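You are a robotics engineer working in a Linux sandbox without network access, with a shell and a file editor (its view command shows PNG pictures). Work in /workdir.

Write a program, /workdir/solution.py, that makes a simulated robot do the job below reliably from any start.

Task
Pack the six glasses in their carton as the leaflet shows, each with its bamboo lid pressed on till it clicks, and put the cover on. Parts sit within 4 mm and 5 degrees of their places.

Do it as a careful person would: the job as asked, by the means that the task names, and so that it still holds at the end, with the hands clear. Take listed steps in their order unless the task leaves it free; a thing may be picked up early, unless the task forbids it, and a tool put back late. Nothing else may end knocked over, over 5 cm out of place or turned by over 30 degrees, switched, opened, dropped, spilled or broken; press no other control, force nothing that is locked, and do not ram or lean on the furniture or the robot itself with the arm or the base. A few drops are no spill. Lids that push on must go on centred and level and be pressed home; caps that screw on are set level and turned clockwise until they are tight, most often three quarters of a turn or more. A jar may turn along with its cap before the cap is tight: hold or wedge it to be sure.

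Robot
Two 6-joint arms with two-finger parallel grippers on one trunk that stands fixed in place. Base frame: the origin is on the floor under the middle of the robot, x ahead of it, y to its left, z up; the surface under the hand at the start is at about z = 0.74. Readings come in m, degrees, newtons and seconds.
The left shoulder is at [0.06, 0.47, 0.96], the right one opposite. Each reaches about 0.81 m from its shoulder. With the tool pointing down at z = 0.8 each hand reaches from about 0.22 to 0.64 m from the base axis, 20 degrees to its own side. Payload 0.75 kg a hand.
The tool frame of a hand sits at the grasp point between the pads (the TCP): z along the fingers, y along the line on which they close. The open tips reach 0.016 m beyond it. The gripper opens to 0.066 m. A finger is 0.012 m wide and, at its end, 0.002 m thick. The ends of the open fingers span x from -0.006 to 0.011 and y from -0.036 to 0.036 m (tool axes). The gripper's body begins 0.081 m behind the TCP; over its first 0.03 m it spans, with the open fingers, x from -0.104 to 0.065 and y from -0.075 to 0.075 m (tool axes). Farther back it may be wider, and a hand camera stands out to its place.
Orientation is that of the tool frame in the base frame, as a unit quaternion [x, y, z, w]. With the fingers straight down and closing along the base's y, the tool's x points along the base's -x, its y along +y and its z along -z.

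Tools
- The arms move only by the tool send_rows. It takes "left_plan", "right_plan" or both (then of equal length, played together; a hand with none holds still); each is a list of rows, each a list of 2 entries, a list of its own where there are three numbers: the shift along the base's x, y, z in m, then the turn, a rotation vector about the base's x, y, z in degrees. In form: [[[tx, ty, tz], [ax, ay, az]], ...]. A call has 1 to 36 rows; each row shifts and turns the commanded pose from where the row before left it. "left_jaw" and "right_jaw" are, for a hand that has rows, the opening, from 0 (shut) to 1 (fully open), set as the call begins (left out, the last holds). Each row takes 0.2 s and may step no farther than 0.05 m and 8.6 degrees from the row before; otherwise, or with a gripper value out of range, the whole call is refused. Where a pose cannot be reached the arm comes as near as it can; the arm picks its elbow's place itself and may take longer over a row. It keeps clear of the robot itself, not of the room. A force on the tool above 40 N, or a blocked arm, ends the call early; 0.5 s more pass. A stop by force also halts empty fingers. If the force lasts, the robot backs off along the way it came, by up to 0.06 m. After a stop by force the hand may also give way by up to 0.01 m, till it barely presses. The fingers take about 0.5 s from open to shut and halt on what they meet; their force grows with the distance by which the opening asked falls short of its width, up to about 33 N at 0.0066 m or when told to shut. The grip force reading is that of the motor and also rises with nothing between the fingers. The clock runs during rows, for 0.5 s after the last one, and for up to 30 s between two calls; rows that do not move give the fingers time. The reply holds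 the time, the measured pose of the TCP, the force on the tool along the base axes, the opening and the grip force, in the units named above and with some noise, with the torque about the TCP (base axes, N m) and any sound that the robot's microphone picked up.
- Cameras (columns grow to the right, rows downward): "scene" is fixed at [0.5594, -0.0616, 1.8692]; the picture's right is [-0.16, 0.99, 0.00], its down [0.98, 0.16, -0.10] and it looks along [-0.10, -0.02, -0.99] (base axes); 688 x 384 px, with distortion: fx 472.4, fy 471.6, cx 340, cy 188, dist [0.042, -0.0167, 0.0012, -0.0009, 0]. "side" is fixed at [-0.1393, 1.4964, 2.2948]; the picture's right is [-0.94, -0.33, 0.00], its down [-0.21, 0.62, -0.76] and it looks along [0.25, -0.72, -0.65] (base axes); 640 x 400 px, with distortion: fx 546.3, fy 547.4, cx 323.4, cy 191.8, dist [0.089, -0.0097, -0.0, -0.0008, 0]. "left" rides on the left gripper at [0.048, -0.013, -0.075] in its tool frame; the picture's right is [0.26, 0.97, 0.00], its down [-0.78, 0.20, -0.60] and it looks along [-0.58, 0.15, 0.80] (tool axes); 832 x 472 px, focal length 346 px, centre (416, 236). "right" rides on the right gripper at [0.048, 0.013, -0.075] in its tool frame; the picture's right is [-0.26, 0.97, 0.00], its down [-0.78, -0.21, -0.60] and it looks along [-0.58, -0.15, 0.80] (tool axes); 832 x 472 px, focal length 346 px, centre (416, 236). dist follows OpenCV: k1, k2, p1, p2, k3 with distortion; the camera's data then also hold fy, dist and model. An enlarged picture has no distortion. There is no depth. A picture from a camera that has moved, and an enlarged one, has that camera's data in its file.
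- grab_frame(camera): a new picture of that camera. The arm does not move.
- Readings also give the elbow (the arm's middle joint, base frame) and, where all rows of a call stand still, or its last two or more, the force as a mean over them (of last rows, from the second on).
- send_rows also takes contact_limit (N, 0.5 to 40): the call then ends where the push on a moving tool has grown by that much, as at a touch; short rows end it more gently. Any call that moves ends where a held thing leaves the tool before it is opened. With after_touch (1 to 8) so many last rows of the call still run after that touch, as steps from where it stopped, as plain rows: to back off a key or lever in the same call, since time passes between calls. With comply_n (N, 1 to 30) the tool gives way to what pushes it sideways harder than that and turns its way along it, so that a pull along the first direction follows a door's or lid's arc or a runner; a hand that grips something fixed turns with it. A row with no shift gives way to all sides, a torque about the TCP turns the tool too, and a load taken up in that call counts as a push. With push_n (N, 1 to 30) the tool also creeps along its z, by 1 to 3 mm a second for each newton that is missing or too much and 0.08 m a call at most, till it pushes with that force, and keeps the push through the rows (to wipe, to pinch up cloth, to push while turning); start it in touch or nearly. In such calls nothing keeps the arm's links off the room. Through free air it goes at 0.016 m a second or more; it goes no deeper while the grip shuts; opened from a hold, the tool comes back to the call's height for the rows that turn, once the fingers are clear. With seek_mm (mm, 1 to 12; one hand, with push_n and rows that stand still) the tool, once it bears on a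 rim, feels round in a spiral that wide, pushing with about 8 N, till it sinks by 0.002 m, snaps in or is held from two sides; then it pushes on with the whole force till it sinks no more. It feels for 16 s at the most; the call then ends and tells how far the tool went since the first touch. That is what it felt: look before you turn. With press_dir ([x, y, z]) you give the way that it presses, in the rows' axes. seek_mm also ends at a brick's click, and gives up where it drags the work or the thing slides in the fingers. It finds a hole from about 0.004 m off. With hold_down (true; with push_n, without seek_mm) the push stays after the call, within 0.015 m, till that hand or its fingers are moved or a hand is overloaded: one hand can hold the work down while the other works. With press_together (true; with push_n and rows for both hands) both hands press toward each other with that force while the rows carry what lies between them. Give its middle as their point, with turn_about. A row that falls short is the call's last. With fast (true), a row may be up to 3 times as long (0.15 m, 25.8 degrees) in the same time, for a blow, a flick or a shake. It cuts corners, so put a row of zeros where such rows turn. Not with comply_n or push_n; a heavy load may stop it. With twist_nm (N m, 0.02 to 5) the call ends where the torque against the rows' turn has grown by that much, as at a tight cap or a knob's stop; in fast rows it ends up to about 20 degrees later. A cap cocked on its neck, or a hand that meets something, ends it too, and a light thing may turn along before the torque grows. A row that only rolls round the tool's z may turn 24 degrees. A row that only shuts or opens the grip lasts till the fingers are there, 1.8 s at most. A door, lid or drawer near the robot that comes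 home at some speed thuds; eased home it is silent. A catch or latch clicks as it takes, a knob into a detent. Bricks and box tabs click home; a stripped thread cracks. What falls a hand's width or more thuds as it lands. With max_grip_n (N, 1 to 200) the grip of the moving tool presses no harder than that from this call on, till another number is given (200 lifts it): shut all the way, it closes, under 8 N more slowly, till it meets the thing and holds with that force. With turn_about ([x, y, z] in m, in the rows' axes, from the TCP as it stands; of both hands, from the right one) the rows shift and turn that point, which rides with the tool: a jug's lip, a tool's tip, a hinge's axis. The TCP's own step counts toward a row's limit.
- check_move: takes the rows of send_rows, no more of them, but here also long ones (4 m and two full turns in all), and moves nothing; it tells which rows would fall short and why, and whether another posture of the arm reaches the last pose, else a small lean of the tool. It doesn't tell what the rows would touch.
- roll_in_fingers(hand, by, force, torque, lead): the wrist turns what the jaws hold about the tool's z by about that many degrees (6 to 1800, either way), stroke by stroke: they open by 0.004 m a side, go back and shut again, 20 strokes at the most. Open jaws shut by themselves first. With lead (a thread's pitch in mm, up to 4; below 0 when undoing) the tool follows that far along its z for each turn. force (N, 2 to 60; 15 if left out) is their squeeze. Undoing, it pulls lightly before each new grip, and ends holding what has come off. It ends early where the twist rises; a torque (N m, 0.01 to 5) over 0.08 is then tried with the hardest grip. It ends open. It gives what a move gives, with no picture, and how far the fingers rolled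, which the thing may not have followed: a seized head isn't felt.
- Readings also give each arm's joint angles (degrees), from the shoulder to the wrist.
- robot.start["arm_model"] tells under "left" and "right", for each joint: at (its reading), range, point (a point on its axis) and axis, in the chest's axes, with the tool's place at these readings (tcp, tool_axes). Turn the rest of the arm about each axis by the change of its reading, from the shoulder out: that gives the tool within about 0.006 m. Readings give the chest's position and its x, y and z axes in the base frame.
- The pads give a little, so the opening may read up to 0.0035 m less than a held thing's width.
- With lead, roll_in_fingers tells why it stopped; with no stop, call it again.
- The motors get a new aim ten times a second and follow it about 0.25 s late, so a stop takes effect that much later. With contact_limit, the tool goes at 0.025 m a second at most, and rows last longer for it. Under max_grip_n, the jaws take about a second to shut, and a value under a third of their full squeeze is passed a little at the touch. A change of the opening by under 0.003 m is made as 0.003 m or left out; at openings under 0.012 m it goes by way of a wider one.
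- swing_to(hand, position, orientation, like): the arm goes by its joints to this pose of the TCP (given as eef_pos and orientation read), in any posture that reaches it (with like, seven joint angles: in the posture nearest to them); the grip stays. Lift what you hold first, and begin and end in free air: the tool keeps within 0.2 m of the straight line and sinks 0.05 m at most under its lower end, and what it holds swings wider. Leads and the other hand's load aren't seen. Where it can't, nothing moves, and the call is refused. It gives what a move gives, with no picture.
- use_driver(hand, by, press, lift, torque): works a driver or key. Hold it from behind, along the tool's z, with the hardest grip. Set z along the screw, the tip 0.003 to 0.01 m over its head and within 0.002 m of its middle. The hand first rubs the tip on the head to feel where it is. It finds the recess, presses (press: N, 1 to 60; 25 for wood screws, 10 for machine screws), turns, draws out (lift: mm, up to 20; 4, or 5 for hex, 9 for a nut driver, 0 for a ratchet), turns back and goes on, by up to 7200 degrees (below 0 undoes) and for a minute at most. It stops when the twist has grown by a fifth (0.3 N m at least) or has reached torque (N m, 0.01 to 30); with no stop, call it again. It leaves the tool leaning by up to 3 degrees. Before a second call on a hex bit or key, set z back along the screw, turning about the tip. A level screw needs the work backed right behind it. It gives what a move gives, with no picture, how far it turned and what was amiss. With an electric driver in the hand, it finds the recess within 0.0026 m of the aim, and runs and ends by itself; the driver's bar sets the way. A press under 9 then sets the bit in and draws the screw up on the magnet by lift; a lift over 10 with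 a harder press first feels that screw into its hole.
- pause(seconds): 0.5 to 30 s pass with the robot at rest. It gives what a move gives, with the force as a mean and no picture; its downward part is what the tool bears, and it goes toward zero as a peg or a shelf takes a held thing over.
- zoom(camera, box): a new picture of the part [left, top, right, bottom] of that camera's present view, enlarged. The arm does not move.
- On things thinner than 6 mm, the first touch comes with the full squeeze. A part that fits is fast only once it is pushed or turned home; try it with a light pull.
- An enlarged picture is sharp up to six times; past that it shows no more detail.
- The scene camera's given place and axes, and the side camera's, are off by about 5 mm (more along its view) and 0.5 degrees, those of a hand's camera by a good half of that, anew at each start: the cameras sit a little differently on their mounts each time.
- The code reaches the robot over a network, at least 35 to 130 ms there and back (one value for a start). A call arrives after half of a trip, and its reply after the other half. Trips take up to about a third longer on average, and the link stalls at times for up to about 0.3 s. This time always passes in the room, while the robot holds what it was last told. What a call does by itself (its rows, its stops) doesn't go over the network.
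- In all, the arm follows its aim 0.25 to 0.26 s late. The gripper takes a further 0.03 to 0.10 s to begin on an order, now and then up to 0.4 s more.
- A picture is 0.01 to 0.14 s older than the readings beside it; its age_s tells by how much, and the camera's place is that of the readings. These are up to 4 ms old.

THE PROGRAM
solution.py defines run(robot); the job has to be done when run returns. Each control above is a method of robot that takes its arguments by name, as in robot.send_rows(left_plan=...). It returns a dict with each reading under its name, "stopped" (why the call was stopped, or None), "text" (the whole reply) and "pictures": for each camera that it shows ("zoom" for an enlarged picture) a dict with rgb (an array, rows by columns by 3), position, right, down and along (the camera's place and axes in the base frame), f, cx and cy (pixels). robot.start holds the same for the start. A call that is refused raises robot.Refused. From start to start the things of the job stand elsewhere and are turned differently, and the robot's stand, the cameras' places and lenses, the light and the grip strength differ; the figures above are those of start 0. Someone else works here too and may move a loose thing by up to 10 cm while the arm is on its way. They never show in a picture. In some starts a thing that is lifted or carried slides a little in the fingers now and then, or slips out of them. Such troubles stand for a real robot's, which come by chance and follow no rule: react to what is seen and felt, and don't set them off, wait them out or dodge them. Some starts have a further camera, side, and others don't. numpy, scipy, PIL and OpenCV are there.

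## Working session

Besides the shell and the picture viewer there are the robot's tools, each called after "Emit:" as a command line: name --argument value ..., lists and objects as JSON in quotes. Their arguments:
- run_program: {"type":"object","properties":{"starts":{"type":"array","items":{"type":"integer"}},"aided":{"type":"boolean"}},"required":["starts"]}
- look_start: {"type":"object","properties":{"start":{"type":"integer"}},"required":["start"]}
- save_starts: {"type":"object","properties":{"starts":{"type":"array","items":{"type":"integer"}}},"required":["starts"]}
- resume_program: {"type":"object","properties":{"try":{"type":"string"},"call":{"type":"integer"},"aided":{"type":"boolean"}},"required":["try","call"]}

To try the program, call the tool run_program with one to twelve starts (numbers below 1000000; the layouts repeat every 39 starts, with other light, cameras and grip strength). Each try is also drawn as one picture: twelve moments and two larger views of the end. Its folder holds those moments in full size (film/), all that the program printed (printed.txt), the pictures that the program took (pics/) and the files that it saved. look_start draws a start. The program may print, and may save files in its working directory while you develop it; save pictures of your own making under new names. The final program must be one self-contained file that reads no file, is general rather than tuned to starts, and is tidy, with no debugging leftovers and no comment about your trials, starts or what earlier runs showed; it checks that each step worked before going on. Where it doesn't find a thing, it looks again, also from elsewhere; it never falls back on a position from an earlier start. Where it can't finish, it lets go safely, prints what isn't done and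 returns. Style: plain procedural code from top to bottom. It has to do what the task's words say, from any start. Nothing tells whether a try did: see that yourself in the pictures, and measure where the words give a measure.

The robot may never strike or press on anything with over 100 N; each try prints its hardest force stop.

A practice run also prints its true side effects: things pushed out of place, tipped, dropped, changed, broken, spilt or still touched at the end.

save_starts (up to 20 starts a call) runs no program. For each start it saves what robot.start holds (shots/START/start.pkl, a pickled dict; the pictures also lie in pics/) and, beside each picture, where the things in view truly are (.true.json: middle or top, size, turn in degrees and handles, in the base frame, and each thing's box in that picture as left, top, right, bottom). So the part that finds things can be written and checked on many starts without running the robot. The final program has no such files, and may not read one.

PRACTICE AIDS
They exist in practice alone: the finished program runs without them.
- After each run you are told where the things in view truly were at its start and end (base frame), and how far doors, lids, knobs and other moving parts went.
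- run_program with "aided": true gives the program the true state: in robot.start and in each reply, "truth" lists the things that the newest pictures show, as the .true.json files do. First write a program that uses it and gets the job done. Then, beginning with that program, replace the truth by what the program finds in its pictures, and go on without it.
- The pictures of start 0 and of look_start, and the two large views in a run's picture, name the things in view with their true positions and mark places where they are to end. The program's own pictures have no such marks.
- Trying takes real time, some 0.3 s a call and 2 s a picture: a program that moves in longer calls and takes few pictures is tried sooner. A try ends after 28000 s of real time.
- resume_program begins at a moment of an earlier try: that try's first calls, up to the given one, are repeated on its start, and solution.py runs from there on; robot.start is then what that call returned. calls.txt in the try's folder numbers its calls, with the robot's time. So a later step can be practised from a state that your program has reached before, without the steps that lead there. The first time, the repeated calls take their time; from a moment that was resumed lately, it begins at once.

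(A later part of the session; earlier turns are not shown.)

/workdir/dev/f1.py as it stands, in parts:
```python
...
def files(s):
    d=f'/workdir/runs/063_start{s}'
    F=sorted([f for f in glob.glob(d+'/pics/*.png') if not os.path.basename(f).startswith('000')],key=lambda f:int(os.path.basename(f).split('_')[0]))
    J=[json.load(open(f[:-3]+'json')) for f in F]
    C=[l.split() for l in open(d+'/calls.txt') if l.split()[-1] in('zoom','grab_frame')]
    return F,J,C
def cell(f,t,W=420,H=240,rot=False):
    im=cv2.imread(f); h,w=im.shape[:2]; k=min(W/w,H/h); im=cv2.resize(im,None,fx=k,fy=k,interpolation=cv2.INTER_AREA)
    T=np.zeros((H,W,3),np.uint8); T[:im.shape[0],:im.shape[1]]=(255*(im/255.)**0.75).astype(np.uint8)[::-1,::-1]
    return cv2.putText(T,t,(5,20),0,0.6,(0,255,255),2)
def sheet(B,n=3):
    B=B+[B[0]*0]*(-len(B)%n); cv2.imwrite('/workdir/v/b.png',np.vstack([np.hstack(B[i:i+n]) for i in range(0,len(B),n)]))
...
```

View /workdir/v/b.png

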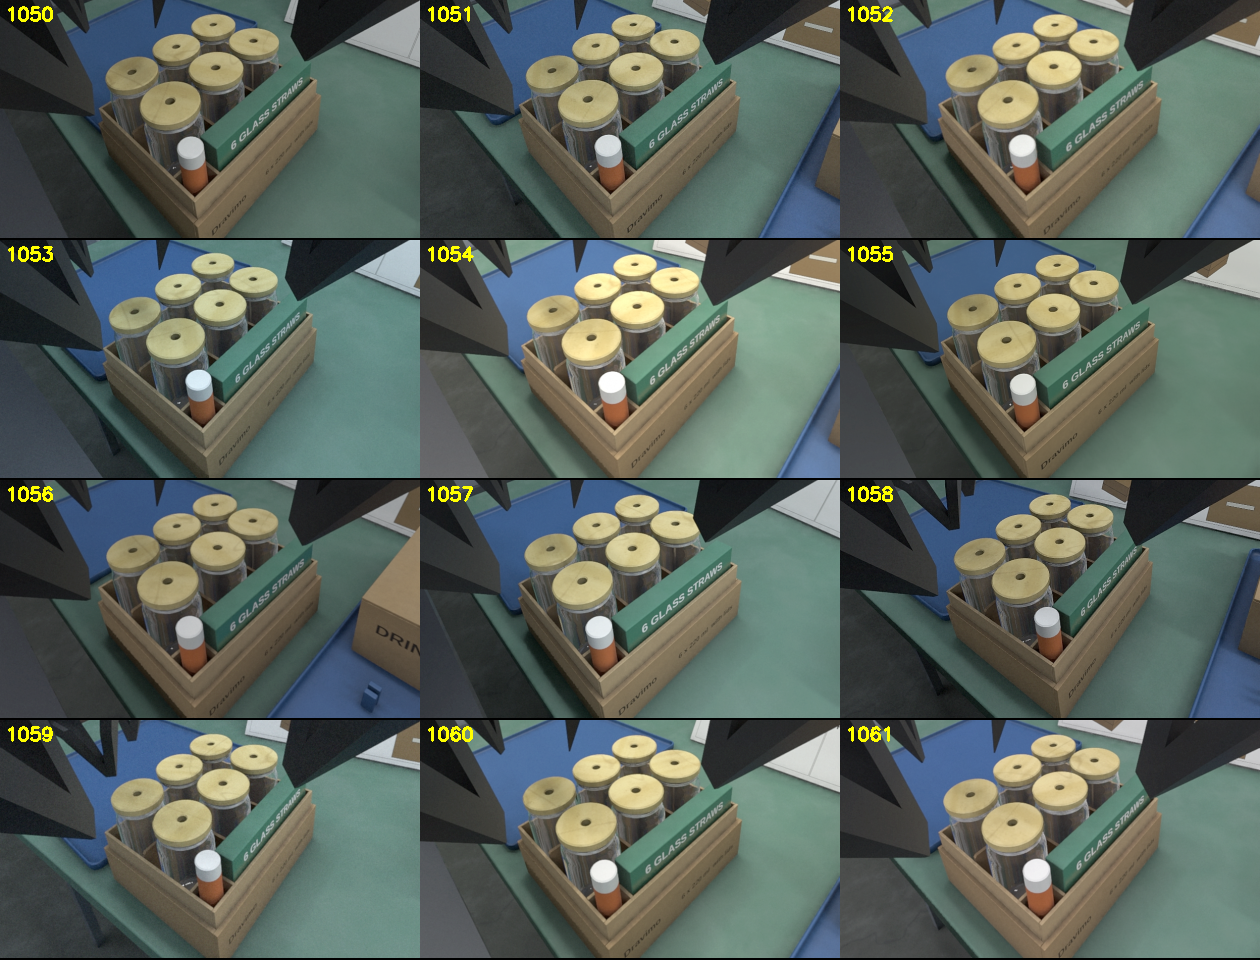

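```bash
cd /workdir/dev; cat > f2.py <<'P'
from f1 import *
B=[]
for s,a,b in ((1053,90,99),(1054,292,298),(1054,346,352),(1058,188,194),(1059,129,134),(1059,134,139),(1060,227,236),(1060,329,335)):
    F,J,C=files(s); L=[l.split() for l in open(f'/workdir/runs/063_start{s}/calls.txt')]
    hand=[i for i in range(a,b) if J[i].get('position',[0,0,9])[2]<1.5]
    nxt=[i for i in range(b,len(F)) if J[i].get('position',[0,0,9])[2]<1.5][0]
    print(s,' '.join(l[1]+l[-1][0] for l in L[int(C[hand[0]][0])-2:int(C[b][0])]))
    B+=[cell(F[hand[0]],f'{s} first {C[hand[0]][1]}',320,185),cell(F[hand[-1]],f'last {C[hand[-1]][1]}',320,185),cell(F[nxt],f'retry {C[nxt][1]}',320,185),cell(F[nxt+1],f'retry {C[nxt+1][1]}',320,185)]
sheet(B,4)
P
python3 f2.py; head -45 ../runs/063_start1051/calls.txt | awk '{printf "%s%s ",$2,substr($4,1,2)}'
```

```text
1053 261.2s 261.3z 267.4s 273.1s 273.2z
1054 816.2s 816.3z 818.9s 820.3s 821.7s 821.8g 828.2s 833.4s 833.5z
1054 988.5s 988.6z 991.0s 991.1g 993.8s 995.1s 997.8s 998.6s 999.4s 1000.6s 1003.6s 1004.5s 1011.6s 1012.4s 1017.7s 1017.8z
1058 583.4s 583.5z 586.0s 587.4s 587.4z 589.9s 590.9s 592.7s 593.5s 594.3s 595.5s 598.5s 599.5s 605.1s 605.9s 611.1s 611.2z
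1059 454.5s 454.6z 457.1s 457.2g 465.0s 470.4s 470.4z
1059 479.0s 479.1z 481.6s 481.7g 489.4s 489.5z
1060 627.3s 627.5z 630.0s 630.1z 632.5s 634.0s 636.4s 636.5g 638.5s 639.4s 640.1s 641.3s 644.4s 645.7s 650.5s 651.5s 657.2s 657.3z
1060 941.0s 941.1z 943.6s 943.6g 950.5s 956.1s 956.2z
0.9sw 3.1se 4.0sw 9.8se 9.9zo 10.2zo 10.6zo 10.8zo 11.0zo 11.3zo 11.5zo 11.8zo 12.0zo 12.2zo 12.4zo 12.7zo 37.2se 37.3gr 42.2se 46.2se 46.4gr 51.1se 56.9se 57.1gr 63.0se 68.9se 69.0gr 75.0se 80.0se 80.2gr 85.3se 90.4se 90.5gr 95.6se 98.7se 98.8gr 101.9se 105.0se 105.1gr 108.2se 108.3zo 108.5zo 108.8zo 109.0zo 109.2zo 
```

View /workdir/v/b.png

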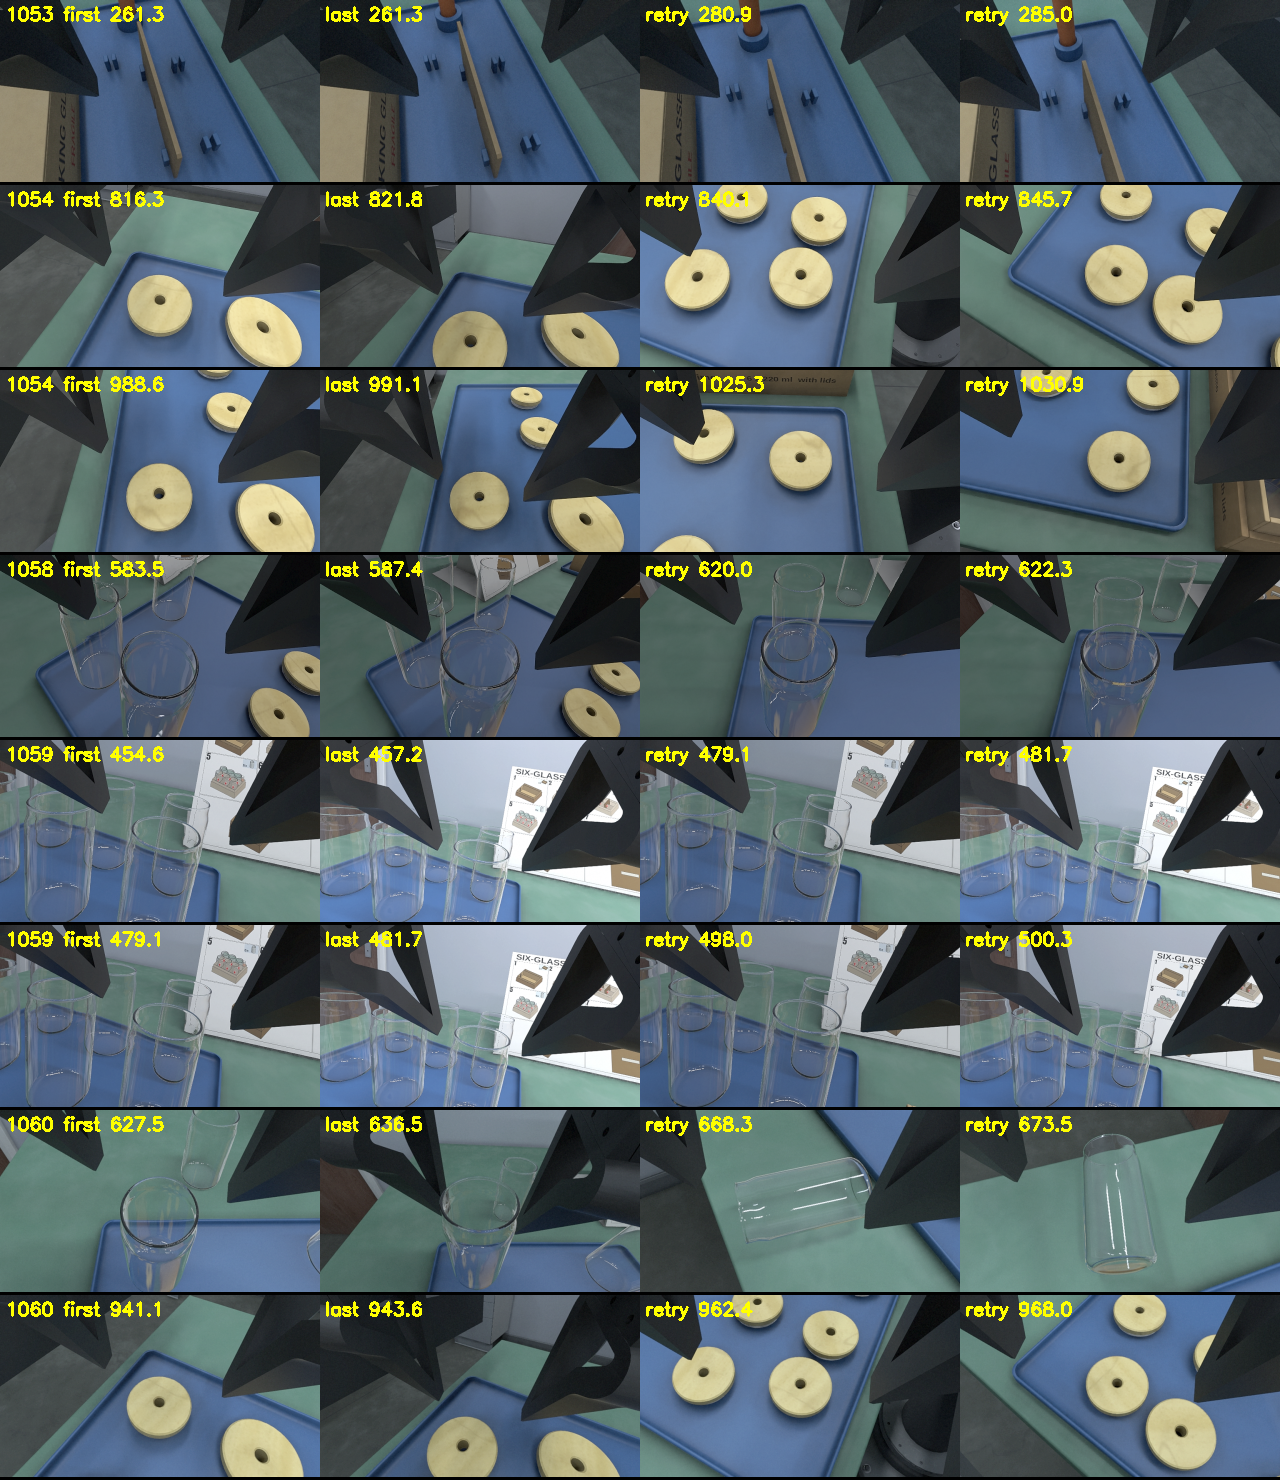

